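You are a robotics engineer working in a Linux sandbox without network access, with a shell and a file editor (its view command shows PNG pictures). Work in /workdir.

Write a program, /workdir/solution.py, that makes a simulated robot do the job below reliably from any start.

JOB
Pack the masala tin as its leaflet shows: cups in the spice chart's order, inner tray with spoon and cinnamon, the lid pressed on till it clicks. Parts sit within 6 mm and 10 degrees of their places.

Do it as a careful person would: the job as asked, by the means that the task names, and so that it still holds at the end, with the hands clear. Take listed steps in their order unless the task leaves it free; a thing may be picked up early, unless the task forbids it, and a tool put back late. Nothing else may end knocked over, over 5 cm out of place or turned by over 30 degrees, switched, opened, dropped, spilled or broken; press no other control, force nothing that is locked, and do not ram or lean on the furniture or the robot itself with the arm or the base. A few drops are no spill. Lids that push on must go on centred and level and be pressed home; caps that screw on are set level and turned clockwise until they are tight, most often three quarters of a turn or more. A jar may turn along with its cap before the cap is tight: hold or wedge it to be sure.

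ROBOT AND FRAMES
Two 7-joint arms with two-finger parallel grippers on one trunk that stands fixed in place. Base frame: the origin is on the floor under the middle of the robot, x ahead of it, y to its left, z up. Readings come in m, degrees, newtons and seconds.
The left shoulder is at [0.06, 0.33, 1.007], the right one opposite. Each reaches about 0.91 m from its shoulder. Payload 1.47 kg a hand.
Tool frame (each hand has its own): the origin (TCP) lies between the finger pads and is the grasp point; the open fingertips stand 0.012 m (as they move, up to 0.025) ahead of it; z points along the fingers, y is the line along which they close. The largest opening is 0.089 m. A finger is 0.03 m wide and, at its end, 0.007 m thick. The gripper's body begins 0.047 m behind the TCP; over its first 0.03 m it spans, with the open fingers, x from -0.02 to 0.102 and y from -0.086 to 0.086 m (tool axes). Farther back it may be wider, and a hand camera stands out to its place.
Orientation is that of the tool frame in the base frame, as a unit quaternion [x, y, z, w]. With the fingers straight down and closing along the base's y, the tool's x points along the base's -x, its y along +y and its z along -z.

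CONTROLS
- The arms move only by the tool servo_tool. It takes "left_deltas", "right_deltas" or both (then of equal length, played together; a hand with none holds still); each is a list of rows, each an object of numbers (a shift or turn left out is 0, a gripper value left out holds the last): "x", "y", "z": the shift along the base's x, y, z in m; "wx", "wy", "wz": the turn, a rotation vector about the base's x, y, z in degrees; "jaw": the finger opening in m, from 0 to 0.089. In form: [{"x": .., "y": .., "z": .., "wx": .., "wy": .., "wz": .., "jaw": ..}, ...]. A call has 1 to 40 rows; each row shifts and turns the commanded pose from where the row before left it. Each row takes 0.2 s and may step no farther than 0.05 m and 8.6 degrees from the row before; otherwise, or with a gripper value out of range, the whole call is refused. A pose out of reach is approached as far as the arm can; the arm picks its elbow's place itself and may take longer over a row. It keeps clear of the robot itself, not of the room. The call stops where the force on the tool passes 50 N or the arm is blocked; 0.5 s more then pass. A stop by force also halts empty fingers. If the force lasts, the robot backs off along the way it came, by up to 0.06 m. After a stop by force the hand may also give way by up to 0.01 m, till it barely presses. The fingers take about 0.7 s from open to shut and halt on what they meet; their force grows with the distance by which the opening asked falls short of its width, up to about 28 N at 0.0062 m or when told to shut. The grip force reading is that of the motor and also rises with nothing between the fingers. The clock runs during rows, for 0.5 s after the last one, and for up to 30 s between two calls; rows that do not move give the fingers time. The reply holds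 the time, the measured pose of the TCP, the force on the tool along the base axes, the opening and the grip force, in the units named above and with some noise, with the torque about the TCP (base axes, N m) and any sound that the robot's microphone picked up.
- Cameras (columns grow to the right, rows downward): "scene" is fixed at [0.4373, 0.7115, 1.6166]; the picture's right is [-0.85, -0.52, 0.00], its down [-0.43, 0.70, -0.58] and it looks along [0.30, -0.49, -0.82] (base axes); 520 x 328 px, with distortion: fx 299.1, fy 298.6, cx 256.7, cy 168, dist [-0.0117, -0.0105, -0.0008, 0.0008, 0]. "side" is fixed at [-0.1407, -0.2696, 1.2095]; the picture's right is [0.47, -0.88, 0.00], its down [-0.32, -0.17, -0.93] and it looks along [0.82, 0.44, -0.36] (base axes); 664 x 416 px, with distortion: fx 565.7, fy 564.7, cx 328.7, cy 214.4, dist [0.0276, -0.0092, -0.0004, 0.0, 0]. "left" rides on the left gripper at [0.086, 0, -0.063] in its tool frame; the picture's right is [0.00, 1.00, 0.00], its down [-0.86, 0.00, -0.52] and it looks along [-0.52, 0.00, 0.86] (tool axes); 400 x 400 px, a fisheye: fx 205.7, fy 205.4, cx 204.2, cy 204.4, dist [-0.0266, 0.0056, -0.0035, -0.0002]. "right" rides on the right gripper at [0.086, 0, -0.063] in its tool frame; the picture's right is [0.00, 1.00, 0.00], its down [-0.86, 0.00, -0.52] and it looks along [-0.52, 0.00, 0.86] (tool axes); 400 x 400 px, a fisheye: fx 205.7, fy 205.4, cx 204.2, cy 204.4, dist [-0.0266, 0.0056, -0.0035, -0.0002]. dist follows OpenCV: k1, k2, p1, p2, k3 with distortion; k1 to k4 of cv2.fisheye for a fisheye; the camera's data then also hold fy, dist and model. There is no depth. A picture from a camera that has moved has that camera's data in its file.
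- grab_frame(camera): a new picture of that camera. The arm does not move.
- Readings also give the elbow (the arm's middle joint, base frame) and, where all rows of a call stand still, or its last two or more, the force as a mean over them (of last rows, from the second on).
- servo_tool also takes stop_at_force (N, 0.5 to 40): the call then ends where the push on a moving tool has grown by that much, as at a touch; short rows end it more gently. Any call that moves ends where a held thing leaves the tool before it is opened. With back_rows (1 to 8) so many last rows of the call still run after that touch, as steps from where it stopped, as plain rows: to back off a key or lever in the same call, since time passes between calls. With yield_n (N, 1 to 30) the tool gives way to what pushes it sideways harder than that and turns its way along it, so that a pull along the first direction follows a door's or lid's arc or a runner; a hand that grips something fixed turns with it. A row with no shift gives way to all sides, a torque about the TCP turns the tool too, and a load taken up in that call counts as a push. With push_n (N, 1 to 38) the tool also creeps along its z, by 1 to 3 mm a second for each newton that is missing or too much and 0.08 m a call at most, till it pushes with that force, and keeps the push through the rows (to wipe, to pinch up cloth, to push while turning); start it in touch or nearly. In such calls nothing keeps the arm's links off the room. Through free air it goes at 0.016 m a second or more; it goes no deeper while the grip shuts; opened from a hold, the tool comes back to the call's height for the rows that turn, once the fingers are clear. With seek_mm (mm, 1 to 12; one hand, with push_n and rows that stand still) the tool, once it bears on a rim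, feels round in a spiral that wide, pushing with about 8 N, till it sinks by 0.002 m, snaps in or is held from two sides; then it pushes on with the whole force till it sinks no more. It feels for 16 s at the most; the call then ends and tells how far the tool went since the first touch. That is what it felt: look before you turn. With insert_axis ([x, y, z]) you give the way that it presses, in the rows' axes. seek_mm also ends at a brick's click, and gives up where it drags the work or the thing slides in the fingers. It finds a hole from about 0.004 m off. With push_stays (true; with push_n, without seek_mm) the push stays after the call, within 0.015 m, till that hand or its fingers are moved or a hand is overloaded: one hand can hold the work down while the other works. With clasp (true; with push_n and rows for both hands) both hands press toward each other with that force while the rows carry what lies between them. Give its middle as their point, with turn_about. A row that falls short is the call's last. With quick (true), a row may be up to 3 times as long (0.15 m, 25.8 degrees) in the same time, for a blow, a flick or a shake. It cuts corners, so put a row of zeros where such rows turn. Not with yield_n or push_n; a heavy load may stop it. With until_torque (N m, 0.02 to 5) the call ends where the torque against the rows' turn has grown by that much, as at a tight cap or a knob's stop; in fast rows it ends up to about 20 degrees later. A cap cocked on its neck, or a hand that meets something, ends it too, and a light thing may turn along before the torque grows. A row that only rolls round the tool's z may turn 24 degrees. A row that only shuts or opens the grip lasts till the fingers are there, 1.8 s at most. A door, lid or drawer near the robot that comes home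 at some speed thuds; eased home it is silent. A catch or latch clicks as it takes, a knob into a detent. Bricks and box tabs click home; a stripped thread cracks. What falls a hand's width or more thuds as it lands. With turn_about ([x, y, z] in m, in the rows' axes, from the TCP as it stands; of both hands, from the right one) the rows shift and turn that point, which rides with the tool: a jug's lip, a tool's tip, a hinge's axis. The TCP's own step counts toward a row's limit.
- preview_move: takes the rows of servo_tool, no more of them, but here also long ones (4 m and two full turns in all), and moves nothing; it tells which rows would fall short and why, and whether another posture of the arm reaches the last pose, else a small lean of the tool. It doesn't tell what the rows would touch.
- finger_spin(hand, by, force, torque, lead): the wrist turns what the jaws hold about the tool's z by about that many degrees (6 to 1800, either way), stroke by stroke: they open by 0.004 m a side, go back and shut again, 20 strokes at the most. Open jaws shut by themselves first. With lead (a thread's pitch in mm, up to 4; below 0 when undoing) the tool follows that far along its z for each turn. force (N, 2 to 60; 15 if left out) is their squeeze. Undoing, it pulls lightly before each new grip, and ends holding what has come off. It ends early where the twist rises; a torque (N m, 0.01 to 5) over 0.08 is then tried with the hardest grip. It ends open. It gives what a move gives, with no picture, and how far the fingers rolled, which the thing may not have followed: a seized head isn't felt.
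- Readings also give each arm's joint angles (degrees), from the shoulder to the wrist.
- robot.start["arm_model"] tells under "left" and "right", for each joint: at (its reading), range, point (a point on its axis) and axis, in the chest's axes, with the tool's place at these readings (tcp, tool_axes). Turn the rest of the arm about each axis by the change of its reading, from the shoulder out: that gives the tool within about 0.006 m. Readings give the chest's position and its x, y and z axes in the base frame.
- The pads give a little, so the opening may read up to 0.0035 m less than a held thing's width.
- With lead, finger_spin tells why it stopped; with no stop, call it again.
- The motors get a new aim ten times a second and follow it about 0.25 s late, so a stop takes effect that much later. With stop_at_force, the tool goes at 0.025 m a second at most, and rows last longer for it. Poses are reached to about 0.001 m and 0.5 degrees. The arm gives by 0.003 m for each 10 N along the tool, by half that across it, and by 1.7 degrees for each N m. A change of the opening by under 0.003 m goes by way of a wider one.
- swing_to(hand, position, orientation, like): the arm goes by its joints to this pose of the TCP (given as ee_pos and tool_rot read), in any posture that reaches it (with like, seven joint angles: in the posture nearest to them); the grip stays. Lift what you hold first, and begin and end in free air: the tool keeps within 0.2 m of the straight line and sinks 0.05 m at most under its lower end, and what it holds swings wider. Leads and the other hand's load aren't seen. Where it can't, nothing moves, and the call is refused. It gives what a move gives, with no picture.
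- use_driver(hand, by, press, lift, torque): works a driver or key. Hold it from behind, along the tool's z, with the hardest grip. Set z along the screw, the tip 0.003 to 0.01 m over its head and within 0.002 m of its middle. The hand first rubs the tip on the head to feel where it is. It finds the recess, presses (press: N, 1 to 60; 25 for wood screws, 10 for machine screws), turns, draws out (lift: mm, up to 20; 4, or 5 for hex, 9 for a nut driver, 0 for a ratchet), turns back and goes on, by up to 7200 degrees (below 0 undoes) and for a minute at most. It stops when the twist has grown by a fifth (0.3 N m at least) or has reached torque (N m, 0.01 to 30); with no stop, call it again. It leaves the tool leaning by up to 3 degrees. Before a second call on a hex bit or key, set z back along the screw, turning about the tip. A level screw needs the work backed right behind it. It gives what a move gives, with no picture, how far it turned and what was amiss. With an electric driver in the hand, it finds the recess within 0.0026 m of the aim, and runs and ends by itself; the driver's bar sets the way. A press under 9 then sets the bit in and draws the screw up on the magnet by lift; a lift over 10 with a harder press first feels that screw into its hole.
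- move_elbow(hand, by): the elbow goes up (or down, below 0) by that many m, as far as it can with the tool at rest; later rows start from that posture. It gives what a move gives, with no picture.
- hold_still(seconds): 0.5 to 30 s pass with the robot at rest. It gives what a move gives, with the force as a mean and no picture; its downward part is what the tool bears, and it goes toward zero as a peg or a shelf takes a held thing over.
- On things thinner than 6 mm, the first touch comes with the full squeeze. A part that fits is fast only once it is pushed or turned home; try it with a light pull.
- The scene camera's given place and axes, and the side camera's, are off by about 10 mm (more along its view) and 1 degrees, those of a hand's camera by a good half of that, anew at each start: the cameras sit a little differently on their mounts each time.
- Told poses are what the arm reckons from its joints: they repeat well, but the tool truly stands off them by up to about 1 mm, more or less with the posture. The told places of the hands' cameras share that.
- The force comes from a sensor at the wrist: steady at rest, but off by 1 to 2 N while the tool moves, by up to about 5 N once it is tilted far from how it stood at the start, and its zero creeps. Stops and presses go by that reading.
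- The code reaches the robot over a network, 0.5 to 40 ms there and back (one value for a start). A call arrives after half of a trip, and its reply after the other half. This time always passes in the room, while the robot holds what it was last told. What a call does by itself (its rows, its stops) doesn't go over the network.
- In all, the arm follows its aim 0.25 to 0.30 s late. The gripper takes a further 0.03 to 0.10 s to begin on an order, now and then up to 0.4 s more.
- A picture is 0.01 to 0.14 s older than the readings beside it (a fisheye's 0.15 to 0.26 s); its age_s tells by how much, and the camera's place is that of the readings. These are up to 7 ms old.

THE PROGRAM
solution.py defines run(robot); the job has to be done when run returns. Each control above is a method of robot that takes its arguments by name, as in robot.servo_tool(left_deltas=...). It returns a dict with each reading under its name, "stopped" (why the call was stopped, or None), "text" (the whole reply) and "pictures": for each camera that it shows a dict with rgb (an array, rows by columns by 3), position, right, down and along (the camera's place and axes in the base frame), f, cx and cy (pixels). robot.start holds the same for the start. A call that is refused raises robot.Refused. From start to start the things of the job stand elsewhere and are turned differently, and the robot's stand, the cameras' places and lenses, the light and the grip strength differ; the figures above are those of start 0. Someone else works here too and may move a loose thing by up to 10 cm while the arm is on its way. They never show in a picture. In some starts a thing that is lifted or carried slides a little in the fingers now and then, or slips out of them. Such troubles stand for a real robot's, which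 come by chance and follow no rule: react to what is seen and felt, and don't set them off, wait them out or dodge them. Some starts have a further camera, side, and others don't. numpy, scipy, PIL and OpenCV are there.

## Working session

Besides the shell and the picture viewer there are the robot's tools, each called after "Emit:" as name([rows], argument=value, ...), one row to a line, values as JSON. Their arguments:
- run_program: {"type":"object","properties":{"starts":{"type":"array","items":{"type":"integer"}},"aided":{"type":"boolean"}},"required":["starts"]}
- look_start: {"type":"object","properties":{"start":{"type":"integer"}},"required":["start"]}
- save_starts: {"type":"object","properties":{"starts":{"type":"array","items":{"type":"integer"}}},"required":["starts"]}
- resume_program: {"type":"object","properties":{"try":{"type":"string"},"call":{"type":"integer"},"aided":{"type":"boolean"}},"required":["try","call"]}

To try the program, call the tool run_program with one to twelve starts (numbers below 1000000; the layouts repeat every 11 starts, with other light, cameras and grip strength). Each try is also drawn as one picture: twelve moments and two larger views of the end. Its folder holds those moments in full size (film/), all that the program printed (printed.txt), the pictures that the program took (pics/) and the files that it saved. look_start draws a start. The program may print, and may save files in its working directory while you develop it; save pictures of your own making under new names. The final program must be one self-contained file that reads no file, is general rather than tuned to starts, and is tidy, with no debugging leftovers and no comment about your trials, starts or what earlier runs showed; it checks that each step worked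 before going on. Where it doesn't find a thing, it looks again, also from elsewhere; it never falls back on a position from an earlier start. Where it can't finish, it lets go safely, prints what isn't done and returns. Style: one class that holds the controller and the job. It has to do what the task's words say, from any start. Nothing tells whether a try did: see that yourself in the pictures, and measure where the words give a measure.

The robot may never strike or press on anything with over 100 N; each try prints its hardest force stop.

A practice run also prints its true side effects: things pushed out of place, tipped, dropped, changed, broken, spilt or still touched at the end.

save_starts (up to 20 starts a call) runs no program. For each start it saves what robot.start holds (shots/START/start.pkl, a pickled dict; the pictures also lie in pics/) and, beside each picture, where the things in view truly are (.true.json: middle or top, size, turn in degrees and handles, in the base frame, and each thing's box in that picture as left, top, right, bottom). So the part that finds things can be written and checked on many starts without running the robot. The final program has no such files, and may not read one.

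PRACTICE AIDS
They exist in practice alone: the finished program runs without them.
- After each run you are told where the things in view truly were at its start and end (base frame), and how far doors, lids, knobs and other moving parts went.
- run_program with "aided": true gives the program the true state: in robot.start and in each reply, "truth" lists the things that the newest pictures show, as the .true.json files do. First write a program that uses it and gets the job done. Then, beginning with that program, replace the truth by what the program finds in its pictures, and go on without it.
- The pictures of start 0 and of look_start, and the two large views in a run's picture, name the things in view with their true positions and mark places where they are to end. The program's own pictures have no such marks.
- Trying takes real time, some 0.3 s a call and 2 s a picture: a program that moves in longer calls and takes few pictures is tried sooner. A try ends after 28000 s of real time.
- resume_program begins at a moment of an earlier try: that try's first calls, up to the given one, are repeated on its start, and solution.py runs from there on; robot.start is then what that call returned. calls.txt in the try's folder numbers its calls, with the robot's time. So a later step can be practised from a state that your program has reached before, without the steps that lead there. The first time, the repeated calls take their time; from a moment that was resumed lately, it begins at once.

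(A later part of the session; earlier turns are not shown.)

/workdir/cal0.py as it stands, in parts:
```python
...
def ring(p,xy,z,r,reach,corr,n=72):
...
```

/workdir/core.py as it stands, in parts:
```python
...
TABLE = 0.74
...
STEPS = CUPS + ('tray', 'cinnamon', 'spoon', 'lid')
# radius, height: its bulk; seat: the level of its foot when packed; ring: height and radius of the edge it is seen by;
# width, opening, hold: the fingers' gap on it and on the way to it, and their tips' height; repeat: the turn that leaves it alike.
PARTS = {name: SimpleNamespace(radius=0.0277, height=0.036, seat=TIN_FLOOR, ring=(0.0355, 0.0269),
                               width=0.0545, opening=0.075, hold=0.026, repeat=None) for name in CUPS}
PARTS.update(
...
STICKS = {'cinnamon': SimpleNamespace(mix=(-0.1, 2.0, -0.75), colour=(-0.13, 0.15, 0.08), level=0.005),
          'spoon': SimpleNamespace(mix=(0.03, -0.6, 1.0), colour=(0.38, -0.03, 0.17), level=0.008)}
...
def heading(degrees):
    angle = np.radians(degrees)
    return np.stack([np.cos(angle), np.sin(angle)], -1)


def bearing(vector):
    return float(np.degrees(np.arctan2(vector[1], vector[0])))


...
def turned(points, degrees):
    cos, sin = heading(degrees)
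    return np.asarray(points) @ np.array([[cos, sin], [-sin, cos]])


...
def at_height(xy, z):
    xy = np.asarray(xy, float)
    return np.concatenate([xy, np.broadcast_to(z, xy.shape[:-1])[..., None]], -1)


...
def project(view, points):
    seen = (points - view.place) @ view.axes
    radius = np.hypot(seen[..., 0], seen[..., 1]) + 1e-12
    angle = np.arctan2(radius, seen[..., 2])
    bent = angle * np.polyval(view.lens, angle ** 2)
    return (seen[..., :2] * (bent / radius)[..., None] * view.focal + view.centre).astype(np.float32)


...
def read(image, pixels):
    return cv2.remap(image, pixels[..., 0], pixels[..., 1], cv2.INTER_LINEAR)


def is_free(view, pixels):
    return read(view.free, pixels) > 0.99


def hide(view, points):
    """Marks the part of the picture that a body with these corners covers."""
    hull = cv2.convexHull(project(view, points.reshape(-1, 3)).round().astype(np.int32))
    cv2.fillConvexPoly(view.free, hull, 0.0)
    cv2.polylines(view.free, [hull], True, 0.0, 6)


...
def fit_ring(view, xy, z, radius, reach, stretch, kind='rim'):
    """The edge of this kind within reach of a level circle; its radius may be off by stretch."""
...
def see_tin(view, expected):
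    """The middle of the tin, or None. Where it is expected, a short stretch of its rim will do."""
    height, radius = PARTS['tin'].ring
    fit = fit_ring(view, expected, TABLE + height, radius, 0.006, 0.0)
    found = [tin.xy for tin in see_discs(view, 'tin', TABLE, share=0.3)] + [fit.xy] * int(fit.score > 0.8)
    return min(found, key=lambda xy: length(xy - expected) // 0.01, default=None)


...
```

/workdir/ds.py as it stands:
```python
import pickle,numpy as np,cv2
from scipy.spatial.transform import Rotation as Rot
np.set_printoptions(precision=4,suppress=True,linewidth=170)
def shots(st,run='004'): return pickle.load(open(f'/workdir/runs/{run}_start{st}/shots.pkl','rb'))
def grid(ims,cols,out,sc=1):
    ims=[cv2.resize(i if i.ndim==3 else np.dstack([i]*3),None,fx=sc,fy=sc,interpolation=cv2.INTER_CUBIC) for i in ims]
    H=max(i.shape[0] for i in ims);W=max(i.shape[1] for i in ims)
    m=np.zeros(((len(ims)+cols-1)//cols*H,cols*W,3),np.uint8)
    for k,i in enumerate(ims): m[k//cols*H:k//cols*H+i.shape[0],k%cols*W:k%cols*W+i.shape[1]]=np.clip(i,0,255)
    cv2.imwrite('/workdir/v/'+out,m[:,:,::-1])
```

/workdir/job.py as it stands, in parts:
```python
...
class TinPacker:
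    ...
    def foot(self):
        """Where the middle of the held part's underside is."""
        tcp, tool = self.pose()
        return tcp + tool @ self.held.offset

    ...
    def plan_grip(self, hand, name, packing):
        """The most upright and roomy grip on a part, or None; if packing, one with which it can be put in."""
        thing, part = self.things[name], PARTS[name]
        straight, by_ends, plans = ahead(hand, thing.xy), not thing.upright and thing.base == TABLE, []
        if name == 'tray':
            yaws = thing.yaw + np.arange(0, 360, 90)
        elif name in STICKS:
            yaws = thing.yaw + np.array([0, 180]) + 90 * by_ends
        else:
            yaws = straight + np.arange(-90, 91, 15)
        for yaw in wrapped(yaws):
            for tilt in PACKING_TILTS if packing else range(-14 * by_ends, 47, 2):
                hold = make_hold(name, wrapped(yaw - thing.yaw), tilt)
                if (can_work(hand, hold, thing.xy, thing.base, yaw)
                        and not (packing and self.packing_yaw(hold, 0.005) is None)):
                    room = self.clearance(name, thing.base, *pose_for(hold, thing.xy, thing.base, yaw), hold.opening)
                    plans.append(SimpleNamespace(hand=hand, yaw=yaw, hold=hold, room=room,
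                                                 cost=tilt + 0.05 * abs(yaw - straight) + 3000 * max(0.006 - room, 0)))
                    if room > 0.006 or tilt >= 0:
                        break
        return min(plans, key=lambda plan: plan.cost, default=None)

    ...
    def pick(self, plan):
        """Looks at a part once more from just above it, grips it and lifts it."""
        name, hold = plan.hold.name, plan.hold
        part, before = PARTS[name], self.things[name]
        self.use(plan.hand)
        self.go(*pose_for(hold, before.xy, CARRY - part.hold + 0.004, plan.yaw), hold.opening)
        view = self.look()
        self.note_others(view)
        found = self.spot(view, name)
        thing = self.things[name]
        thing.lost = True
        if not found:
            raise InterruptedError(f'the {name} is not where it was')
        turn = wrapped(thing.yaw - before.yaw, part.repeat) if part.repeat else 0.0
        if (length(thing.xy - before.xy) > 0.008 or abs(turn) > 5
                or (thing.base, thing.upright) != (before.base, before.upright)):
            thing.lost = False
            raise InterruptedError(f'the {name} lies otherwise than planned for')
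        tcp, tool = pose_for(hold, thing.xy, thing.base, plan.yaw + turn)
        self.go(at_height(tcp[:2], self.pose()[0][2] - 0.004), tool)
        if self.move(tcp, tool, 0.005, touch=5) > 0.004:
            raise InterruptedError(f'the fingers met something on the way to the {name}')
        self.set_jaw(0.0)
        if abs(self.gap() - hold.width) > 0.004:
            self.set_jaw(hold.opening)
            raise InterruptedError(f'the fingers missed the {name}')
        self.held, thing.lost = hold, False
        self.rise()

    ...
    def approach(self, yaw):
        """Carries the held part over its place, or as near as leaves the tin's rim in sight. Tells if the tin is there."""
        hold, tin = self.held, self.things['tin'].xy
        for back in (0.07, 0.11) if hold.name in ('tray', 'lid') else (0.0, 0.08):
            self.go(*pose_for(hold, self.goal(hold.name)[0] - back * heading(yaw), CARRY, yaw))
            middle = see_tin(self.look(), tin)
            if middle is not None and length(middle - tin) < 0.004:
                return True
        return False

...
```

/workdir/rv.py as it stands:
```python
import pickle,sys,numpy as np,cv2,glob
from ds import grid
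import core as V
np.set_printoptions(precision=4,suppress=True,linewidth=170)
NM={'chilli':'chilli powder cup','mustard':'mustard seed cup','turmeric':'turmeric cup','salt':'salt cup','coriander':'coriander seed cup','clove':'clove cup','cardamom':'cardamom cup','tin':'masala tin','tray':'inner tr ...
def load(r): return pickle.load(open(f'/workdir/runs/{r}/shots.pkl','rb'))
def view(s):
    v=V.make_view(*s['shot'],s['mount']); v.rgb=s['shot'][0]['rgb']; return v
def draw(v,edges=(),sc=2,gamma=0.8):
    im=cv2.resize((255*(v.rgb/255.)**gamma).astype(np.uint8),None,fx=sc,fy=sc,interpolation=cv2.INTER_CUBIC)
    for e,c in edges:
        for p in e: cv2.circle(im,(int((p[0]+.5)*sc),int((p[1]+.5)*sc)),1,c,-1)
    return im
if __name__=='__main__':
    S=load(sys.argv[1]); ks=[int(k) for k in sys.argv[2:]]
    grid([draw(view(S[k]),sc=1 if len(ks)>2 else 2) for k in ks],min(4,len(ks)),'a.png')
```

```bash
cd /workdir && cat dbg.py; echo ------; cat e12.py; echo ------; cat sm.py; echo -----; cat meas.py; echo ----; cat inj.py; ls runs
```

```text
# ---- development recorder
import pickle, time, traceback
np.set_printoptions(precision=1, suppress=True, linewidth=200)
NM={'chilli':'chilli powder cup','mustard':'mustard seed cup','turmeric':'turmeric cup','salt':'salt cup','coriander':'coriander seed cup','clove':'clove cup','cardamom':'cardamom cup','tin':'masala tin','tray':'inner tray','lid':'masala tin lid','spoon':'spice spoon','cinnamon':'cinnamon stick'}
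class Rec(TinPacker):
    def __init__(s, robot):
        super().__init__(SimpleNamespace(start=robot.start, Refused=robot.Refused, servo_tool=s.servo, grab_frame=robot.grab_frame, swing_to=robot.swing_to)); s.real = robot; s.T = {}; s.shots = []; s.lines = []; s.calls = 0; s.truth(robot.start)
    def log(s, *a): s.lines.append(f"[{s.calls} t{s.reply['t']:.0f}] " + ' '.join(map(str, a)))
    def truth(s, r):
        tr = r.get('truth') or []
        if isinstance(tr, dict): tr = tr.get('things', [])
        for t in tr:
            for n in NM:
                if NM[n] == t['name']:
                    o = s.T.get(n)
                    if o and not (s.held and s.held.name == n) and o['centre'][2] < PARTS[n].seat + PARTS[n].height / 2 + 0.01 and length(np.subtract(o['centre'], t['centre'])[:2]) > 0.004: s.log('  ~moved', n, o['centre'], '->', t['centre'], 'yaw', o['yaw'], t['yaw'], 'tilt', t['tilt'])
                    s.T[n] = t
    def play(s, rows, **o):
        s.calls += 1
        super().play(rows, **o)
    def servo(s, **kw):
        r = s.real.servo_tool(**kw); h = [l for l in r['text'].splitlines() if 'heard' in l]; rows = kw[s.hand + '_deltas']
        if r['stopped'] or h:
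            s.log('  stop', str(r['stopped']).replace('stopped in ', '').replace('the force on the tool changed by as much as', 'F')[:60], '/%d' % len(rows), h or '', r[s.hand + '_ee_pos'], r[s.hand + '_force'], 'gap', r[s.hand + '_finger_gap'],
                  'foot %.4f' % (r[s.hand + '_ee_pos'][2] + (Rotation.from_quat(r[s.hand + '_tool_rot']).as_matrix() @ s.held.offset)[2]) if s.held else '')
        return r
    def shoot(s):
        s.calls += 1
        r = s.robot.grab_frame(camera=s.hand); s.truth(r)
        shot = (r['pictures'][s.hand], s.hand, *s.pose(), s.gap())
        s.shots.append(dict(shot=shot, T=dict(s.T), held=s.held and (s.held.name, s.foot(), s.held.tilt), mount=s.mounts[s.hand], where=[f.name for f in traceback.extract_stack()[-7:-1]], call=s.calls))
        return shot
    def measure_hold(s, view):
        foot = s.foot(); n = s.held.name; super().measure_hold(view)
        t = s.T.get(n); rel = lambda p: np.r_[turned((p - foot)[:2], -bearing(s.pose()[1][:, 0])), (p - foot)[2]] * 1e3
        if t: s.log('  hold', n, '#%d' % (len(s.shots) - 1), 'applied', rel(s.foot()), 'true', rel(np.array(t['centre']) - [0, 0, PARTS[n].height / 2]), t['tilt'], 'gap', s.gap())
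    def slide_cup(s, n): s.log('SLIDE', n); super().slide_cup(n)
    def draw_tin(s): s.log('DRAW', s.things['tin'].xy.round(3).tolist()); super().draw_tin()
    def roomiest(s, n):
        p = super().roomiest(n); s.room = p - s.goal(n)[0]; return p
    def pick(s, plan):
        s.log('PICK', plan.hold.name, plan.hand, 'yaw %.0f tilt %d room %.0f' % (plan.yaw, plan.hold.tilt, plan.room * 1e3), 'OVER' * (not s.things[plan.hold.name].upright), s.things[plan.hold.name].xy.round(3).tolist()); super().pick(plan)
    def search(s, n): s.log('SEARCH', n); super().search(n)
    def put_down(s): s.log('PUTDOWN'); super().put_down()
    def advance(s, n):
        try: super().advance(n)
        except InterruptedError as e: s.log('!!', e); raise
    def check(s, n):
        super().check(n); g, y = s.goal(n); t = s.T.get(n); tin = s.things['tin'].xy
        s.log('CHECK', n, '#%d' % (len(s.shots) - 1), 'lost' * s.things[n].lost, 's%.2f' % s.things[n].fit.score, (s.things[n].xy - g) * 1e3, 'yaw %.0f' % s.things[n].yaw, *(('aimed', s.room * 1e3) if n in CUPS else ()), *(('true', (np.subtract(t['centre'], s.T['tin']['centre'])[:2] - (g - tin)) * 1e3, t['centre'][2], t['tilt'], t['yaw'] + 90, 'tinerr', (tin - s.T['tin']['centre'][:2]) * 1e3) if t else ()))
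    def survey(s):
        super().survey(); s.calls += 2
        s.log('SURVEY', {h: (m * ([1e3] * 3 + [57.3] * 3)).round(1).tolist() for h, m in s.mounts.items()}, 'missing', [n for n in NM if n not in s.things], [(n, ((t.xy - s.T[n]['centre'][:2]) * 1e3).round(0).tolist()) for n, t in s.things.items() if n in s.T and length(t.xy - s.T[n]['centre'][:2]) > 0.003])
def run(robot):
    p = Rec(robot)
    try: XP(p) if 'XP' in globals() else p.work()
    finally:
        p.log('END cpu %.0f' % time.process_time()); open('log.txt', 'w').write('\n'.join(p.lines) + '\n'); pickle.dump(p.shots, open('shots.pkl', 'wb'))
------
from rv import *
from core import *
import glob,re,sys
R={}
for f in sorted(glob.glob(f'runs/{sys.argv[1]}*/shots.pkl')):
    r=f.split('/')[1]; S=load(r); last=None
    for k,s in enumerate(S):
        if not s['held'] and ('inspect' in s['where'] or 'search' in s['where']):
            m=see_tin(view(s),np.array(s['T']['tin']['centre'][:2])); last=last if m is None else m
        if s['held'] and 'approach' in s['where']:
            v=view(s); n,foot,tilt=s['held']; part=PARTS[n]
            outline = foot[:2] + (part.radius + 0.002) * heading(np.arange(0, 360, 15))
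            hide(v, np.array([at_height(outline, foot[2] + z) for z in (0.0, part.height if n in STICKS else part.ring[0])]))
            h,rad=PARTS['tin'].ring; g=fit_ring(v,last,TABLE+h,rad,0.006,0.0); m=see_tin(v,last)
            fake=max(fit_ring(v,last+d*heading(a),TABLE+h,rad,0.006,0.0).score for d in(0.02,0.05) for a in range(0,360,60))
            R.setdefault(n,[]).append((g.score,g.seen,99 if m is None else length(m-last)*1e3,fake))
for n,v in R.items():
    v=np.array(v); print(n,len(v),'score min %.2f seen min %.2f'%(v[:,0].min(),v[:,1].min()),'shift',v[:,2].round(1),'fake max %.2f'%v[:,3].max())
------
import sys,glob,re,numpy as np
for f in sorted(glob.glob(f'runs/{sys.argv[1]}_*/log.txt'),key=lambda f:int(re.search(r'start(\d+)',f)[1])):
    L=open(f).read().splitlines(); err={}; notes=[]
    for l in L:
        m=re.search(r'CHECK (\w+).*true \[\s*(\S+)\s+(\S+?)\s*\]',l)
        if m: err[m[1]]=np.hypot(float(m[2]),float(m[3]))
        if re.search(r'!!|SLIDE|DRAW|OVER| lost |thud',l) or ('SURVEY' in l and not l.endswith('missing [] []')): notes.append(re.sub(r"\{.*\}| the ",' ',l)[:110])
    print(f.split('/')[1],L[-1],' '.join('%s%.0f'%(k[:2],v) for k,v in err.items()),'|',open(f.replace('log','printed')).read().strip().splitlines()[-1][:90])
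    for n in notes[:14]: print('    ',n)
-----
import sys,numpy as np
# per line: start, then mm: tin salt turmeric mustard chilli cardamom clove coriander tray(+yaw) spoon(+yaw) cinnamon(+yaw) lid
for l in sys.stdin:
    v=list(map(float,l.split())); k=int(v[0]); p=np.array(v[1:17]).reshape(8,2); tin=p[0]
    e=[np.hypot(*(p[1]-tin))]+[np.hypot(*(q-tin-57.5*np.array([np.cos(np.radians(a)),np.sin(np.radians(a))]))) for q,a in zip(p[2:],(0,60,120,180,-120,-60))]
    f=np.array(v[17:26]).reshape(3,3); g=[np.hypot(*(q[:2]-tin-[0,o])) for q,o in zip(f,(0,42,-42))]
    print(k,'cups max %.1f'%max(e),'tray/spoon/cinnamon',np.round(g,1),'yaw max %.0f'%np.abs(f[:,2]+90).max(),'lid %.1f'%np.hypot(*(np.array(v[26:28])-tin)))
----

_servo = Rec.servo
def servo(s, **kw):
    if not hasattr(s, 'rng'): s.rng = np.random.default_rng(int(s.reply['left_ee_pos'][0] * 1e5) + int(time.time())); s.dropped = set()
    key = s.hand + '_deltas'; rows = kw[key]
    if s.held and len(rows) > 4 and 'push_n' not in kw and s.held.name not in s.dropped and s.held.name != 'lid_':
        near = length(s.foot()[:2] - s.things['tin'].xy) < 0.12
        if s.rng.random() < (0.2 if near else 0.04):
            rows = [dict(r) for r in rows] + [{}, {}]; i = int(s.rng.integers(0, len(rows) - 4))
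            rows[i]['jaw'] = min(s.gap() + 0.007, 0.089); rows[min(i + 3, len(rows) - 2)]['jaw'] = 0.0
            kw[key] = rows[:40]; s.dropped.add(s.held.name)
            s.log('!! INJECT', s.held.name, 'row', i, '/', len(rows), ((s.foot() - np.r_[s.things['tin'].xy, 0]) * 1e3).round(0))
    return _servo(s, **kw)
Rec.servo = servo
002_start0
003_start0
004_start0
004_start14
004_start2
004_start5
004_start7
004_start8
005_start0
006_start2
007_start2
008_start2
009_start0
009_start1
009_start3
009_start4
009_start6
009_start7
010_start6
011_start7
012_start7
013_start4
014_start0
014_start10
014_start3
014_start5
014_start8
014_start9
015_start0
016_start0
017_start9
018_start10
018_start21
018_start23
018_start24
018_start26
018_start28
018_start29
018_start31
019_start10
020_start33
020_start34
020_start35
020_start36
020_start37
020_start38
020_start39
020_start40
020_start41
020_start42
020_start43
021_start21
021_start23
021_start24
021_start26
021_start31
022_start44
022_start46
022_start47
022_start50
022_start51
022_start54
```

```bash
cd /workdir && python3 e12.py 022; python3 sm.py 022; cat rv.py; cat crop.py
```

```text
chilli 6 score min 0.68 seen min 0.61 shift [0.4 0.9 0.8 0.7 0.7 0.4] fake max 0.22
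mustard 8 score min 0.78 seen min 0.50 shift [99.   1.2  0.6  0.7 99.   1.2  1.2  0.7] fake max 0.34
turmeric 6 score min 0.79 seen min 0.51 shift [0.  1.  0.8 0.4 1.2 0.8] fake max 0.31
salt 6 score min 0.95 seen min 0.67 shift [0.3 0.3 0.8 0.9 1.2 0.9] fake max 0.21
coriander 6 score min 0.90 seen min 0.50 shift [0.8 1.2 1.7 0.8 0.1 0.8] fake max 0.19
clove 6 score min 0.87 seen min 0.66 shift [0.4 0.7 1.  0.9 0.5 0.8] fake max 0.20
cardamom 6 score min 0.88 seen min 0.59 shift [0.8 0.6 0.5 1.1 0.3 0.7] fake max 0.20
tray 10 score min 0.68 seen min 0.14 shift [ 2.1  1.   0.5 99.  99.  99.   0.4  0.7  0.3  0.4] fake max 0.35
cinnamon 6 score min 0.88 seen min 0.63 shift [0.1 0.4 1.1 0.7 1.3 0.7] fake max 0.23
spoon 6 score min 0.63 seen min 0.63 shift [1.4 1.4 0.8 1.7 1.  1.1] fake max 0.25
lid 6 score min 0.89 seen min 0.23 shift [0.5 0.9 0.8 0.2 1.3 1.3] fake max 0.49
022_start44 [243 t507] END cpu 57 ch1 mu1 tu0 sa0 co1 cl1 ca2 tr1 ci2 sp1 | The tin is packed and its lid has clicked.
022_start46 [262 t546] END cpu 58 ch2 mu1 tu2 sa1 co1 cl2 ca2 tr0 ci2 sp0 | The tin is packed and its lid has clicked.
     [158 t320] !! fingers met something on way to tray
022_start47 [295 t612] END cpu 63 ch1 mu3 tu1 sa2 co1 cl1 ca2 tr1 ci2 sp1 | The tin is packed and its lid has clicked.
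     [166 t336] !! tin is not where it was
     [174 t353] !! tray lies otherwise than planned for
     [185 t372] !! tin is not where it was
022_start50 [239 t502] END cpu 53 ch0 mu1 tu0 sa1 co1 cl1 ca2 tr1 ci2 sp2 | The tin is packed and its lid has clicked.
022_start51 [243 t501] END cpu 56 ch1 mu2 tu0 sa1 co2 cl1 ca2 tr1 ci1 sp2 | The tin is packed and its lid has clicked.
     [61 t127] !! fingers met something on way to turmeric
022_start54 [262 t539] END cpu 57 ch2 mu2 tu0 sa1 co1 cl2 ca2 tr0 ci2 sp1 | The tin is packed and its lid has clicked.
     [68 t136] !! turmeric slipped out of fingers
     [217 t438] !! spoon slipped out of fingers
import pickle,sys,numpy as np,cv2,glob
from ds import grid
import core as V
np.set_printoptions(precision=4,suppress=True,linewidth=170)
NM={'chilli':'chilli powder cup','mustard':'mustard seed cup','turmeric':'turmeric cup','salt':'salt cup','coriander':'coriander seed cup','clove':'clove cup','cardamom':'cardamom cup','tin':'masala tin','tray':'inner tray','lid':'masala tin lid','spoon':'spice spoon','cinnamon':'cinnamon stick'}
def load(r): return pickle.load(open(f'/workdir/runs/{r}/shots.pkl','rb'))
def view(s):
    v=V.make_view(*s['shot'],s['mount']); v.rgb=s['shot'][0]['rgb']; return v
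def draw(v,edges=(),sc=2,gamma=0.8):
    im=cv2.resize((255*(v.rgb/255.)**gamma).astype(np.uint8),None,fx=sc,fy=sc,interpolation=cv2.INTER_CUBIC)
    for e,c in edges:
        for p in e: cv2.circle(im,(int((p[0]+.5)*sc),int((p[1]+.5)*sc)),1,c,-1)
    return im
if __name__=='__main__':
    S=load(sys.argv[1]); ks=[int(k) for k in sys.argv[2:]]
    grid([draw(view(S[k]),sc=1 if len(ks)>2 else 2) for k in ks],min(4,len(ks)),'a.png')
from rv import *
from core import *
def crop(s,name,half=0.055,n=300,gamma=0.8,c=None):
    v=view(s); c=np.array(s['T'][name]['centre']) if c is None else c
    p=project(v,c[None,None])[0,0]; h=half/pixel_size(v,c); k=n/2/h
    M=np.float32([[k,0,n/2-p[0]*k],[0,k,n/2-p[1]*k]])
    return cv2.warpAffine((255*(v.rgb/255.)**gamma).astype(np.uint8),M,(n,n),flags=cv2.INTER_CUBIC)
```

```bash
cd /workdir && cat > e13.py <<'E'
from rv import *
from core import *
import sys
ims=[]
for r in ('022_start47','022_start44','022_start50'):
    S=load(r); n=0
    for k,s in enumerate(S):
        if s['held'] and 'approach' in s['where'] and s['held'][0] in('tray','lid'):
            v=view(s); nm,foot,tilt=s['held']; part=PARTS[nm]
            outline = foot[:2] + (part.radius + 0.002) * heading(np.arange(0, 360, 15))
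            hide(v, np.array([at_height(outline, foot[2] + z) for z in (0.0, part.ring[0])]))
            h,rad=PARTS['tin'].ring; t=np.array(s['T']['tin']['centre'][:2]); g=fit_ring(v,t,TABLE+h,rad,0.006,0.0)
            print(r,k,nm,tilt,'yaw',round(bearing(s['shot'][3][:,0])),((foot[:2]-t)*1e3).round(),'score %.2f seen %.2f'%(g.score,g.seen),((g.xy-t)*1e3).round(1))
            im=draw(v,[(g.edge,(255,0,0))],sc=1); im[v.free==0]=(im[v.free==0]*0.6).astype(np.uint8); ims.append(im)
grid(ims[:8],4,'a.png')
E
python3 e13.py
```

```text
022_start47 33 tray 4 yaw 0 [-70.   0.] score 0.73 seen 0.19 [ 1.  -0.6]
022_start47 34 tray 4 yaw 1 [-110.   -1.] score 0.77 seen 0.17 [-2.7 -0.7]
022_start47 38 tray 4 yaw 0 [-69.  -1.] score 0.73 seen 0.19 [ 0.5 -0.8]
022_start47 39 tray 4 yaw 0 [-110.   -1.] score 0.68 seen 0.14 [ 1.5 -0.9]
022_start47 42 tray 4 yaw 0 [-70.   0.] score 0.81 seen 0.19 [ 0.2 -1. ]
022_start47 54 lid 4 yaw -16 [-67.  18.] score 0.95 seen 0.23 [-0.5 -0.8]
022_start44 34 tray 0 yaw 0 [-70.   0.] score 0.97 seen 0.32 [-2.  -0.6]
022_start44 45 lid 26 yaw -15 [-68.  19.] score 0.89 seen 0.49 [-0.9 -0. ]
022_start50 34 tray 4 yaw 0 [-71.   1.] score 0.99 seen 0.39 [-1.8 -0.2]
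022_start50 45 lid 30 yaw -17 [-68.  21.] score 0.93 seen 0.49 [-0.4  0.3]
```

View /workdir/v/a.png

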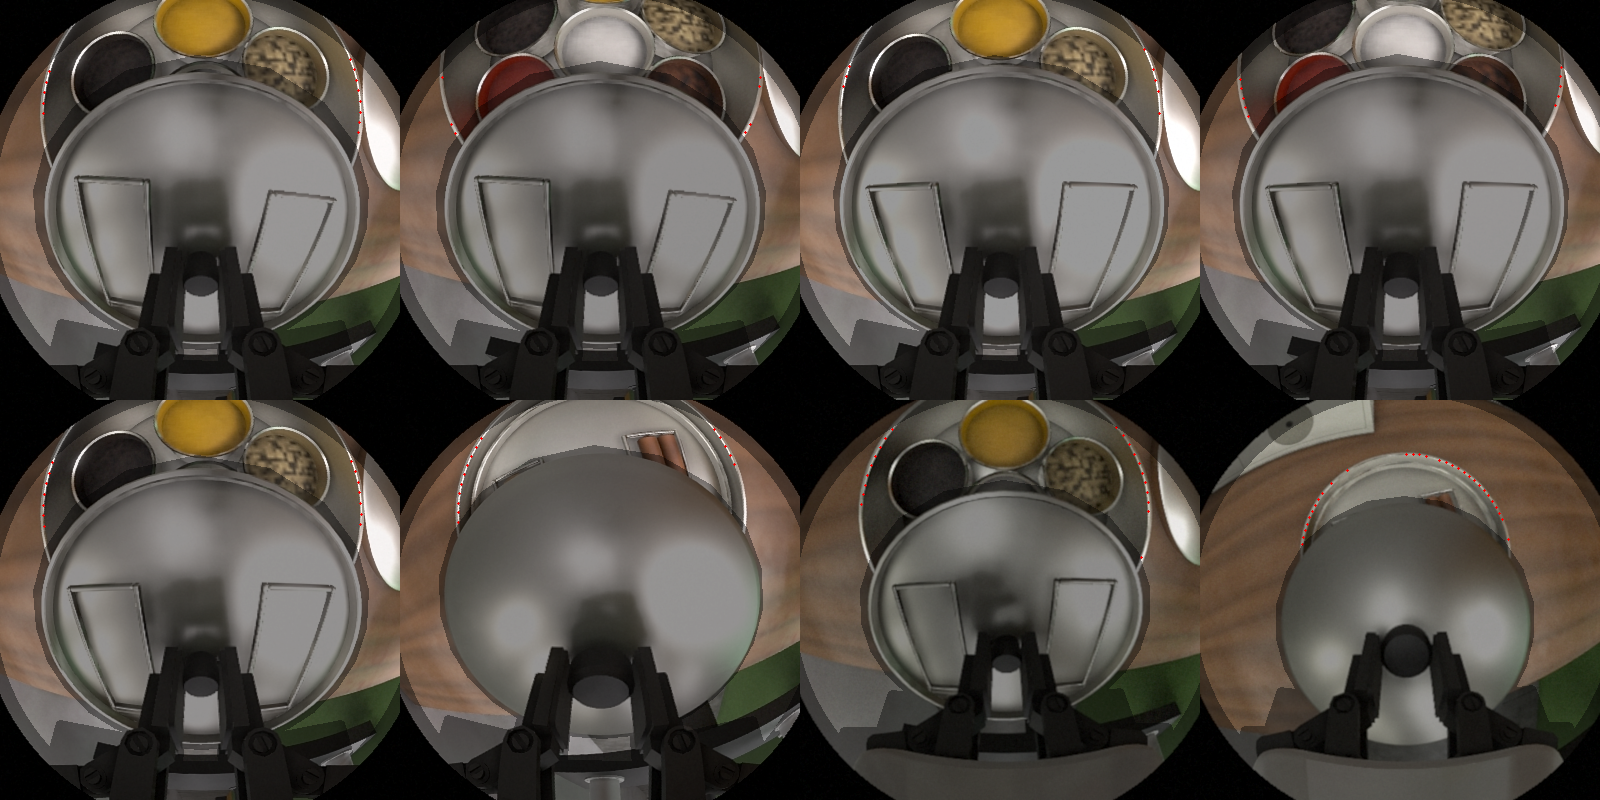

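```bash
cd /workdir && cat > e14.py <<'E'
from rv import *
from core import *
np.set_printoptions(precision=2,suppress=True,linewidth=170)
for r,k in (('022_start47',33),('022_start47',54),('022_start44',34),('022_start44',45)):
    s=load(r)[k]; v=view(s); nm,foot,tilt=s['held']; part=PARTS[nm]; yaw=bearing(s['shot'][3][:,0])
    outline = foot[:2] + (part.radius + 0.002) * heading(np.arange(0, 360, 15))
    hide(v, np.array([at_height(outline, foot[2] + z) for z in (0.0, part.ring[0])]))
    h,rad=PARTS['tin'].ring
    print(r,nm,tilt,v.focal)
    for back in (0,0.02,0.04,0.055,0.07,0.09,0.11):
        row=[]
        for side in (0,0.03,0.05,0.07,0.09,0.12):
            c=foot[:2]+turned([back,side],yaw)
            row.append(is_free(v,project(v,at_height(c+rad*heading(np.arange(0,360,4)),TABLE+h)[None])).mean())
        print('  back',back,np.array(row))
E
python3 e14.py
```

```text
022_start47 tray 4 [205.7 205.4]
  back 0 [0.   0.17 0.34 0.43 0.32 0.29]
  back 0.02 [0.28 0.36 0.41 0.29 0.24 0.26]
  back 0.04 [0.4  0.31 0.27 0.21 0.22 0.21]
  back 0.055 [0.23 0.22 0.21 0.19 0.18 0.19]
  back 0.07 [0.19 0.18 0.19 0.16 0.17 0.16]
  back 0.09 [0.16 0.16 0.17 0.13 0.14 0.16]
  back 0.11 [0.14 0.13 0.14 0.14 0.12 0.14]
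022_start47 lid 4 [205.7 205.4]
  back 0 [0.   0.   0.26 0.38 0.47 0.33]
  back 0.02 [0.12 0.26 0.36 0.43 0.33 0.28]
  back 0.04 [0.36 0.39 0.38 0.3  0.27 0.22]
  back 0.055 [0.33 0.27 0.26 0.23 0.21 0.21]
  back 0.07 [0.23 0.21 0.2  0.21 0.19 0.19]
  back 0.09 [0.19 0.19 0.17 0.18 0.17 0.18]
  back 0.11 [0.14 0.16 0.17 0.16 0.16 0.16]
022_start44 tray 0 [205.7 205.4]
  back 0 [0.   0.28 0.38 0.47 0.52 0.44]
  back 0.02 [0.34 0.4  0.46 0.51 0.49 0.37]
  back 0.04 [0.46 0.48 0.52 0.39 0.36 0.32]
  back 0.055 [0.44 0.36 0.36 0.32 0.3  0.29]
  back 0.07 [0.31 0.29 0.29 0.28 0.29 0.26]
  back 0.09 [0.24 0.24 0.24 0.23 0.24 0.24]
  back 0.11 [0.22 0.21 0.22 0.23 0.23 0.24]
022_start44 lid 26 [205.7 205.4]
  back 0 [0.   0.   0.32 0.38 0.43 0.52]
  back 0.02 [0.   0.28 0.4  0.48 0.51 0.57]
  back 0.04 [0.33 0.39 0.46 0.52 0.57 0.64]
  back 0.055 [0.42 0.47 0.5  0.54 0.59 0.67]
  back 0.07 [0.49 0.51 0.53 0.58 0.62 0.69]
  back 0.09 [0.56 0.58 0.59 0.63 0.66 0.72]
  back 0.11 [0.61 0.62 0.66 0.67 0.7  0.76]
```

```bash
cd /workdir && python3 - <<'E'
c=open('core.py').read(); j=open('job.py').read()
def rep(s,a,b):
    assert s.count(a)==1,(a,s.count(a)); return s.replace(a,b)
c=rep(c,"[fit.xy] * int(fit.score > 0.8)","[fit.xy] * int(fit.score > 0.6)")
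j=rep(j,"for back in (0.07, 0.11) if","for back in (0.045, 0.07) if")
open('core.py','w').write(c); open('job.py','w').write(j)
E
cat core.py job.py > full.py; awk 'length>120 {print FILENAME":"FNR": "length": "$0}' core.py job.py
python3 - <<'E'
import ast,re,collections
src=open('/workdir/full.py').read(); t=ast.parse(src)
names=set()
for n in ast.walk(t):
    if isinstance(n,(ast.FunctionDef,ast.ClassDef)): names.add(n.name)
for n in t.body:
    if isinstance(n,ast.Assign):
        for x in ast.walk(n.targets[0]):
            if isinstance(x,ast.Name): names.add(x.id)
    if isinstance(n,(ast.Import,ast.ImportFrom)):
        for a in n.names: names.add(a.asname or a.name)
print('used once:',[n for n in names if len(re.findall(r'\b'+n+r'\b',src))<2])
for f in ast.walk(t):
    if isinstance(f,ast.FunctionDef):
        st={x.id for x in ast.walk(f) if isinstance(x,ast.Name) and isinstance(x.ctx,ast.Store)}|{a.arg for a in f.args.args}
        ld={x.id for x in ast.walk(f) if isinstance(x,ast.Name) and isinstance(x.ctx,ast.Load)}
        if st-ld-{'_'}: print(f.name,st-ld-{'_'})
E
grep -h "slipped" runs/0{14,18,22}*/log.txt -B2 | cut -c1-200 | head -60
```

```text
core.py:46: 131: # width, opening, hold: the fingers' gap on it and on the way to it, and their tips' height; repeat: the turn that leaves it alike.
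core.py:59: 121: # Colours are logarithms relative to the table's wood: brightness, red - green, green - blue; for spices also graininess.
core.py:60: 125: SPICES = {'chilli': (-0.35, 0.56, -0.08, 0.05), 'mustard': (-0.65, -0.20, -0.19, 0.07), 'turmeric': (0.40, 0.04, 0.68, 0.05),
core.py:61: 121:           'salt': (0.80, -0.24, -0.17, 0.05), 'coriander': (0.0, -0.11, 0.13, 0.18), 'clove': (-0.35, 0.05, -0.05, 0.09),
core.py:230: 122:                            focal=np.array([picture['f'], picture['fy']]), centre=np.array([picture['cx'], picture['cy']]),
core.py:425: 123:     depth = np.maximum(0.013 - np.hypot(along - 0.025, across), np.minimum(0.0055 - across, 0.026 - np.abs(along + 0.012)))
core.py:432: 123:     image = read(cv2.GaussianBlur(view.colour @ np.float32(STICKS[name].mix), (0, 0), 0.8), pixels) * is_free(view, pixels)
job.py:436: 121:         """Shifts a cup in the tin to its place with the fingertips on its rim, as there is no room for them round it."""
job.py:486: 123:         """Carries the held part over its place, or as near as leaves the tin's rim in sight. Tells if the tin is there."""
used once: ['__init__']
plan_grip {'part'}
[59 t115] PICK mustard left yaw -3 tilt 0 room 22  [0.57, 0.301]
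[65 t124]   stop row 9 (left hand): the held thing left the tool; the command /9  [0.5704, 0.2998, 0.863] [0.0, 0.1, -0.2] gap 0.0 foot 0.8155
[66 t128] !! the mustard slipped out of the fingers
--
[119 t227] PICK mustard left yaw -3 tilt 0 room 27  [0.621, 0.299]
[125 t235]   stop row 9 (left hand): the held thing left the tool; the command /9  [0.6206, 0.2993, 0.8637] [0.1, 0.0, -0.1] gap 0.0 foot 0.8162
[126 t239] !! the mustard slipped out of the fingers
--
[113 t217] PICK clove right yaw 6 tilt 0 room 51  [0.612, -0.267]
[120 t228]   stop row 9 (right hand): the held thing left the tool; the comman /9  [0.6123, -0.269, 0.8629] [0.5, 0.1, -0.4] gap 0.0 foot 0.8154
[121 t233] !! the clove slipped out of the fingers
--
[124 t264]   ~moved clove [0.548, -0.218, 0.758] -> [0.621, 0.001, 0.758] yaw -87.0 -70.0 tilt 0
[128 t270]   stop row 8 (left hand): the held thing left the tool; the command /9  [0.6207, 0.0013, 0.8573] [0.2, 0.1, 0.9] gap 0.0 foot 0.8098
[129 t274] !! the clove slipped out of the fingers
--
[131 t276] PICK clove left yaw -32 tilt 0 room 46  [0.611, -0.017]
[138 t286]   stop row 9 (left hand): the held thing left the tool; the command /9  [0.6104, -0.016, 0.8637] [0.3, 0.1, -0.2] gap 0.0 foot 0.8162
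[139 t290] !! the clove slipped out of the fingers
--
[173 t354] PICK tray left yaw 9 tilt 0 room 74  [0.753, 0.388]
[181 t368]   stop row 9 (left hand): the held thing left the tool; the command /9  [0.7516, 0.3876, 0.841] [0.2, 0.2, -0.2] gap 0.0 foot 0.8104
[182 t372] !! the tray slipped out of the fingers
--
[184 t373] PICK tray left yaw 10 tilt 0 room 74  [0.75, 0.388]
[192 t386]   stop row 8 (left hand): the held thing left the tool; the command /9  [0.7491, 0.3873, 0.8278] [-0.2, 0.3, -1.1] gap 0.0 foot 0.7972
[193 t389] !! the tray slipped out of the fingers
--
[24 t68] PICK chilli left yaw -36 tilt 0 room 24  [0.573, -0.039]
[31 t80]   stop row 13 (left hand): the held thing left the tool; the comman /13  [0.6074, 0.1593, 0.8638] [0.3, 0.3, -0.5] gap 0.0 foot 0.8163
[32 t85] !! the chilli slipped out of the fingers
--
[138 t292]   ~moved clove [0.581, -0.249, 0.758] -> [0.602, -0.021, 0.758] yaw -61.0 -42.0 tilt 0
[142 t298]   stop row 9 (left hand): the held thing left the tool; the command /9  [0.6011, -0.0198, 0.8638] [0.4, 0.3, 0.2] gap 0.0 foot 0.8163
[143 t303] !! the clove slipped out of the fingers
--
[108 t230] PICK clove left yaw -39 tilt 10 room 28  [0.637, -0.139]
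[115 t242]   stop row 8 (left hand): the held thing left the tool; the command /17  [0.6516, -0.008, 0.8625] [-0.2, 0.1, 0.4] gap 0.0 foot 0.8153
[116 t246] !! the clove slipped out of the fingers
--
[148 t315] PICK cardamom left yaw 20 tilt 0 room 104  [0.568, 0.512]
[155 t328]   stop row 11 (left hand): the held thing left the tool; the comman /21  [0.6136, 0.3454, 0.8636] [-0.7, -0.2, 0.2] gap 0.0 foot 0.8161
[156 t332] !! the cardamom slipped out of the fingers
--
[59 t120] CHECK mustard #15  s0.98 [-1.3 -2.1] yaw 0 aimed [0. 0.] true [-1.8 -0.8] 0.762 0 72.0 tinerr [-0.4  0.4]
[59 t120] PICK turmeric left yaw 8 tilt 12 room 36  [0.592, 0.401]
[68 t136] !! the turmeric slipped out of the fingers
--
[209 t419] CHECK cinnamon #40  s0.97 [0.5 0. ] yaw 1 true [-1.   1.3] 0.789 0 1.0 tinerr [0.1 0.4]
[209 t419] PICK spoon right yaw 30 tilt 0 room 21  [0.725, -0.227]
[217 t438] !! the spoon slipped out of the fingers
```

```bash
cd /workdir && grep -n -B3 -A6 '!!' runs/022_start54/log.txt runs/022_start46/log.txt runs/022_start51/log.txt -h | cut -c1-220; sed -n 60,72p runs/022_start54/calls.txt | cut -c1-200
```

```text
8-[51 t106]   hold mustard #14 applied [0.3 0.  0.1] true [-1.1  0.2 -0.7] 1 gap 0.0553
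9-[59 t120] CHECK mustard #15  s0.98 [-1.3 -2.1] yaw 0 aimed [0. 0.] true [-1.8 -0.8] 0.762 0 72.0 tinerr [-0.4  0.4]
10-[59 t120] PICK turmeric left yaw 8 tilt 12 room 36  [0.592, 0.401]
11:[68 t136] !! the turmeric slipped out of the fingers
12-[68 t136] SEARCH turmeric
13-[70 t137]   ~moved turmeric [0.591, 0.4, 0.758] -> [0.621, 0.409, 0.758] yaw -102.0 -102.0 tilt 0
14-[70 t137] PICK turmeric left yaw 8 tilt 12 room 30  [0.621, 0.409]
15-[78 t153]   hold turmeric #19 applied [ 0. -0. -0.] true [-0.5 -0.   0. ] 0 gap 0.0532
16-[86 t166] CHECK turmeric #20  s0.96 [-0.9 -0.4] yaw 0 aimed [0. 0.] true [-0.5  0. ] 0.762 0 -16.0 tinerr [-0.9  0.4]
17-[86 t166] PICK salt left yaw -42 tilt 0 room 37  [0.556, -0.11]
--
42-[205 t410]   stop row 18 (left hand): F was asked; the commanded pose now lies /20  [0.7355, 0.1178, 0.8129] [0.5, -0.4, 1.1] gap 0.0236 foot 0.7859
43-[209 t419] CHECK cinnamon #40  s0.97 [0.5 0. ] yaw 1 true [-1.   1.3] 0.789 0 1.0 tinerr [0.1 0.4]
44-[209 t419] PICK spoon right yaw 30 tilt 0 room 21  [0.725, -0.227]
45:[217 t438] !! the spoon slipped out of the fingers
46-[217 t438] SEARCH spoon
47-[219 t440]   ~moved spoon [0.725, -0.226, 0.745] -> [0.713, -0.224, 0.745] yaw -60.0 -31.0 tilt 0
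48-[219 t440] PICK spoon right yaw 59 tilt 0 room 36  [0.712, -0.224]
49-[226 t459] PUTDOWN
50-[228 t462]   stop row 21 (right hand): F was asked; the commanded pose now lie /22  [0.6142, 0.0002, 0.7666] [0.5, -0.1, 0.0] gap 0.0121 foot 0.7401
51-[230 t470] PICK spoon left yaw 0 tilt 0 room 30  [0.619, 0.0]
--
27-[154 t311] CHECK cardamom #31  s0.92 [-0.3 -0.9] yaw 0 aimed [-1.  0.] true [-1.5 -1. ] 0.762 0 -50.0 tinerr [-1.1 -0.2]
28-[154 t311] PICK tray left yaw 0 tilt 4 room 43  [0.743, 0.362]
29-[158 t316]   stop row 17 (left hand): F was asked; the commanded pose now lies /17  [0.7423, 0.3614, 0.7763] [-0.1, 0.4, 1.1] gap 0.0363 
30:[158 t320] !! the fingers met something on the way to the tray
31-[158 t320] SEARCH tray
32-[161 t324]   ~moved tray [0.743, 0.362, 0.749] -> [0.796, 0.389, 0.749] yaw -90.0 -88.0 tilt 0
33-[161 t324] PICK tray left yaw 2 tilt 8 room 69  [0.796, 0.389]
34-[169 t340]   hold tray #35 applied [-0.1 -0.  -0. ] true [-0.   0.3 -0.2] 1 gap 0.0176
35-[172 t346]   stop row 4 (left hand): F was asked; the commanded pose now lies  /4  [0.7501, 0.1682, 0.8126] [0.1, -0.2, 1.5] gap 0.0176 foot 0.7802
36-[176 t352] CHECK tray #36  s0.97 [ 0.2 -0.1] yaw 0 true [0. 0.] 0.789 0 0.0 tinerr [-0.5 -0.5]
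--
9-[57 t119] CHECK mustard #15  s0.98 [-1.2 -1.2] yaw 0 aimed [0. 0.] true [-1.8 -0.8] 0.762 0 84.0 tinerr [-0.9 -0.5]
10-[57 t119] PICK turmeric left yaw 9 tilt 16 room 28  [0.563, 0.406]
11-[61 t124]   stop row 12 (left hand): F was asked; the commanded pose now lies /13  [0.5585, 0.4045, 0.794] [-0.9, 0.7, 1.6] gap 0.0749 
12:[61 t127] !! the fingers met something on the way to the turmeric
13-[61 t127] SEARCH turmeric
14-[64 t130]   ~moved turmeric [0.563, 0.407, 0.758] -> [0.586, 0.349, 0.758] yaw -107.0 -107.0 tilt 0
15-[64 t130] PICK turmeric left yaw 2 tilt 16 room 59  [0.586, 0.348]
16-[72 t146]   hold turmeric #19 applied [ 0.  0. -0.] true [ 0.8  0.  -0.2] 0 gap 0.0532
17-[80 t158] CHECK turmeric #20  s0.98 [-0.6 -0. ] yaw 0 aimed [0. 0.] true [0.5 0. ] 0.762 0 -17.0 tinerr [-1.1 -0.5]
18-[80 t158] PICK salt left yaw -45 tilt 4 room 20  [0.548, -0.151]
60 122.8 s servo_tool
61 124.0 s servo_tool
62 124.0 s grab_frame
63 126.4 s servo_tool
64 127.5 s servo_tool
65 130.5 s servo_tool
66 132.1 s servo_tool
67 134.5 s servo_tool
68 136.1 s servo_tool
69 137.4 s servo_tool
70 137.5 s grab_frame
71 139.9 s servo_tool
72 139.9 s grab_frame
```

```bash
cd /workdir && python3 - <<'E'
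c=open('core.py').read(); j=open('job.py').read()
def rep(s,a,b):
    assert s.count(a)==1,(a,s.count(a)); return s.replace(a,b)
c=rep(c,"""# radius, height: its bulk; seat: the level of its foot when packed; ring: height and radius of the edge it is seen by;
# width, opening, hold: the fingers' gap on it and on the way to it, and their tips' height; repeat: the turn that leaves it alike.
""","""# radius, height: its bulk; seat: the level of its foot when packed; ring: height and radius of the edge it is seen by;
# width, opening: the fingers' gap on it and on the way to it; hold: the height of their tips over its foot;
# repeat: the turn that leaves it alike.
""")
c=rep(c,"""# Colours are logarithms relative to the table's wood: brightness, red - green, green - blue; for spices also graininess.
SPICES = {'chilli': (-0.35, 0.56, -0.08, 0.05), 'mustard': (-0.65, -0.20, -0.19, 0.07), 'turmeric': (0.40, 0.04, 0.68, 0.05),
          'salt': (0.80, -0.24, -0.17, 0.05), 'coriander': (0.0, -0.11, 0.13, 0.18), 'clove': (-0.35, 0.05, -0.05, 0.09),
""","""# Colours are logarithms relative to the table's wood: brightness, red - green, green - blue; for spices also grain.
SPICES = {'chilli': (-0.35, 0.56, -0.08, 0.05), 'mustard': (-0.65, -0.20, -0.19, 0.07),
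          'turmeric': (0.40, 0.04, 0.68, 0.05), 'salt': (0.80, -0.24, -0.17, 0.05),
          'coriander': (0.0, -0.11, 0.13, 0.18), 'clove': (-0.35, 0.05, -0.05, 0.09),
""")
c=rep(c,"""                           focal=np.array([picture['f'], picture['fy']]), centre=np.array([picture['cx'], picture['cy']]),
                           lens=np.r_[picture['dist'][::-1], 1.0])
""","""                           focal=np.array([picture['f'], picture['fy']]), lens=np.r_[picture['dist'][::-1], 1.0],
                           centre=np.array([picture['cx'], picture['cy']]))
""")
c=rep(c,"""    depth = np.maximum(0.013 - np.hypot(along - 0.025, across), np.minimum(0.0055 - across, 0.026 - np.abs(along + 0.012)))
""","""    handle = np.minimum(0.0055 - across, 0.026 - np.abs(along + 0.012))
    depth = np.maximum(0.013 - np.hypot(along - 0.025, across), handle)
""")
c=rep(c,"""    image = read(cv2.GaussianBlur(view.colour @ np.float32(STICKS[name].mix), (0, 0), 0.8), pixels) * is_free(view, pixels)
""","""    mixed = cv2.GaussianBlur(view.colour @ np.float32(STICKS[name].mix), (0, 0), 0.8)
    image = read(mixed, pixels) * is_free(view, pixels)
""")
j=rep(j,"Shifts a cup in the tin to its place with the fingertips on its rim, as there is no room for them round it.","Shifts a cup in the tin to its place with the fingertips on its rim, as they have no room round it.")
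j=rep(j,"Carries the held part over its place, or as near as leaves the tin's rim in sight. Tells if the tin is there.","Carries the held part as near its place as leaves the tin's rim in sight. Tells if the tin is still there.")
j=rep(j,"""        thing, part = self.things[name], PARTS[name]
        straight, by_ends""","""        thing = self.things[name]
        straight, by_ends""")
open('core.py','w').write(c); open('job.py','w').write(j)
E
awk 'length>120 {print FILENAME":"FNR": "length": "$0}' core.py job.py; cat core.py job.py > solution.py; python3 -c "import ast;ast.parse(open('solution.py').read())"; md5sum solution.py; cp solution.py cand_023.py
```

```text
e46c3441157523ed7be61a2742685924  solution.py
```

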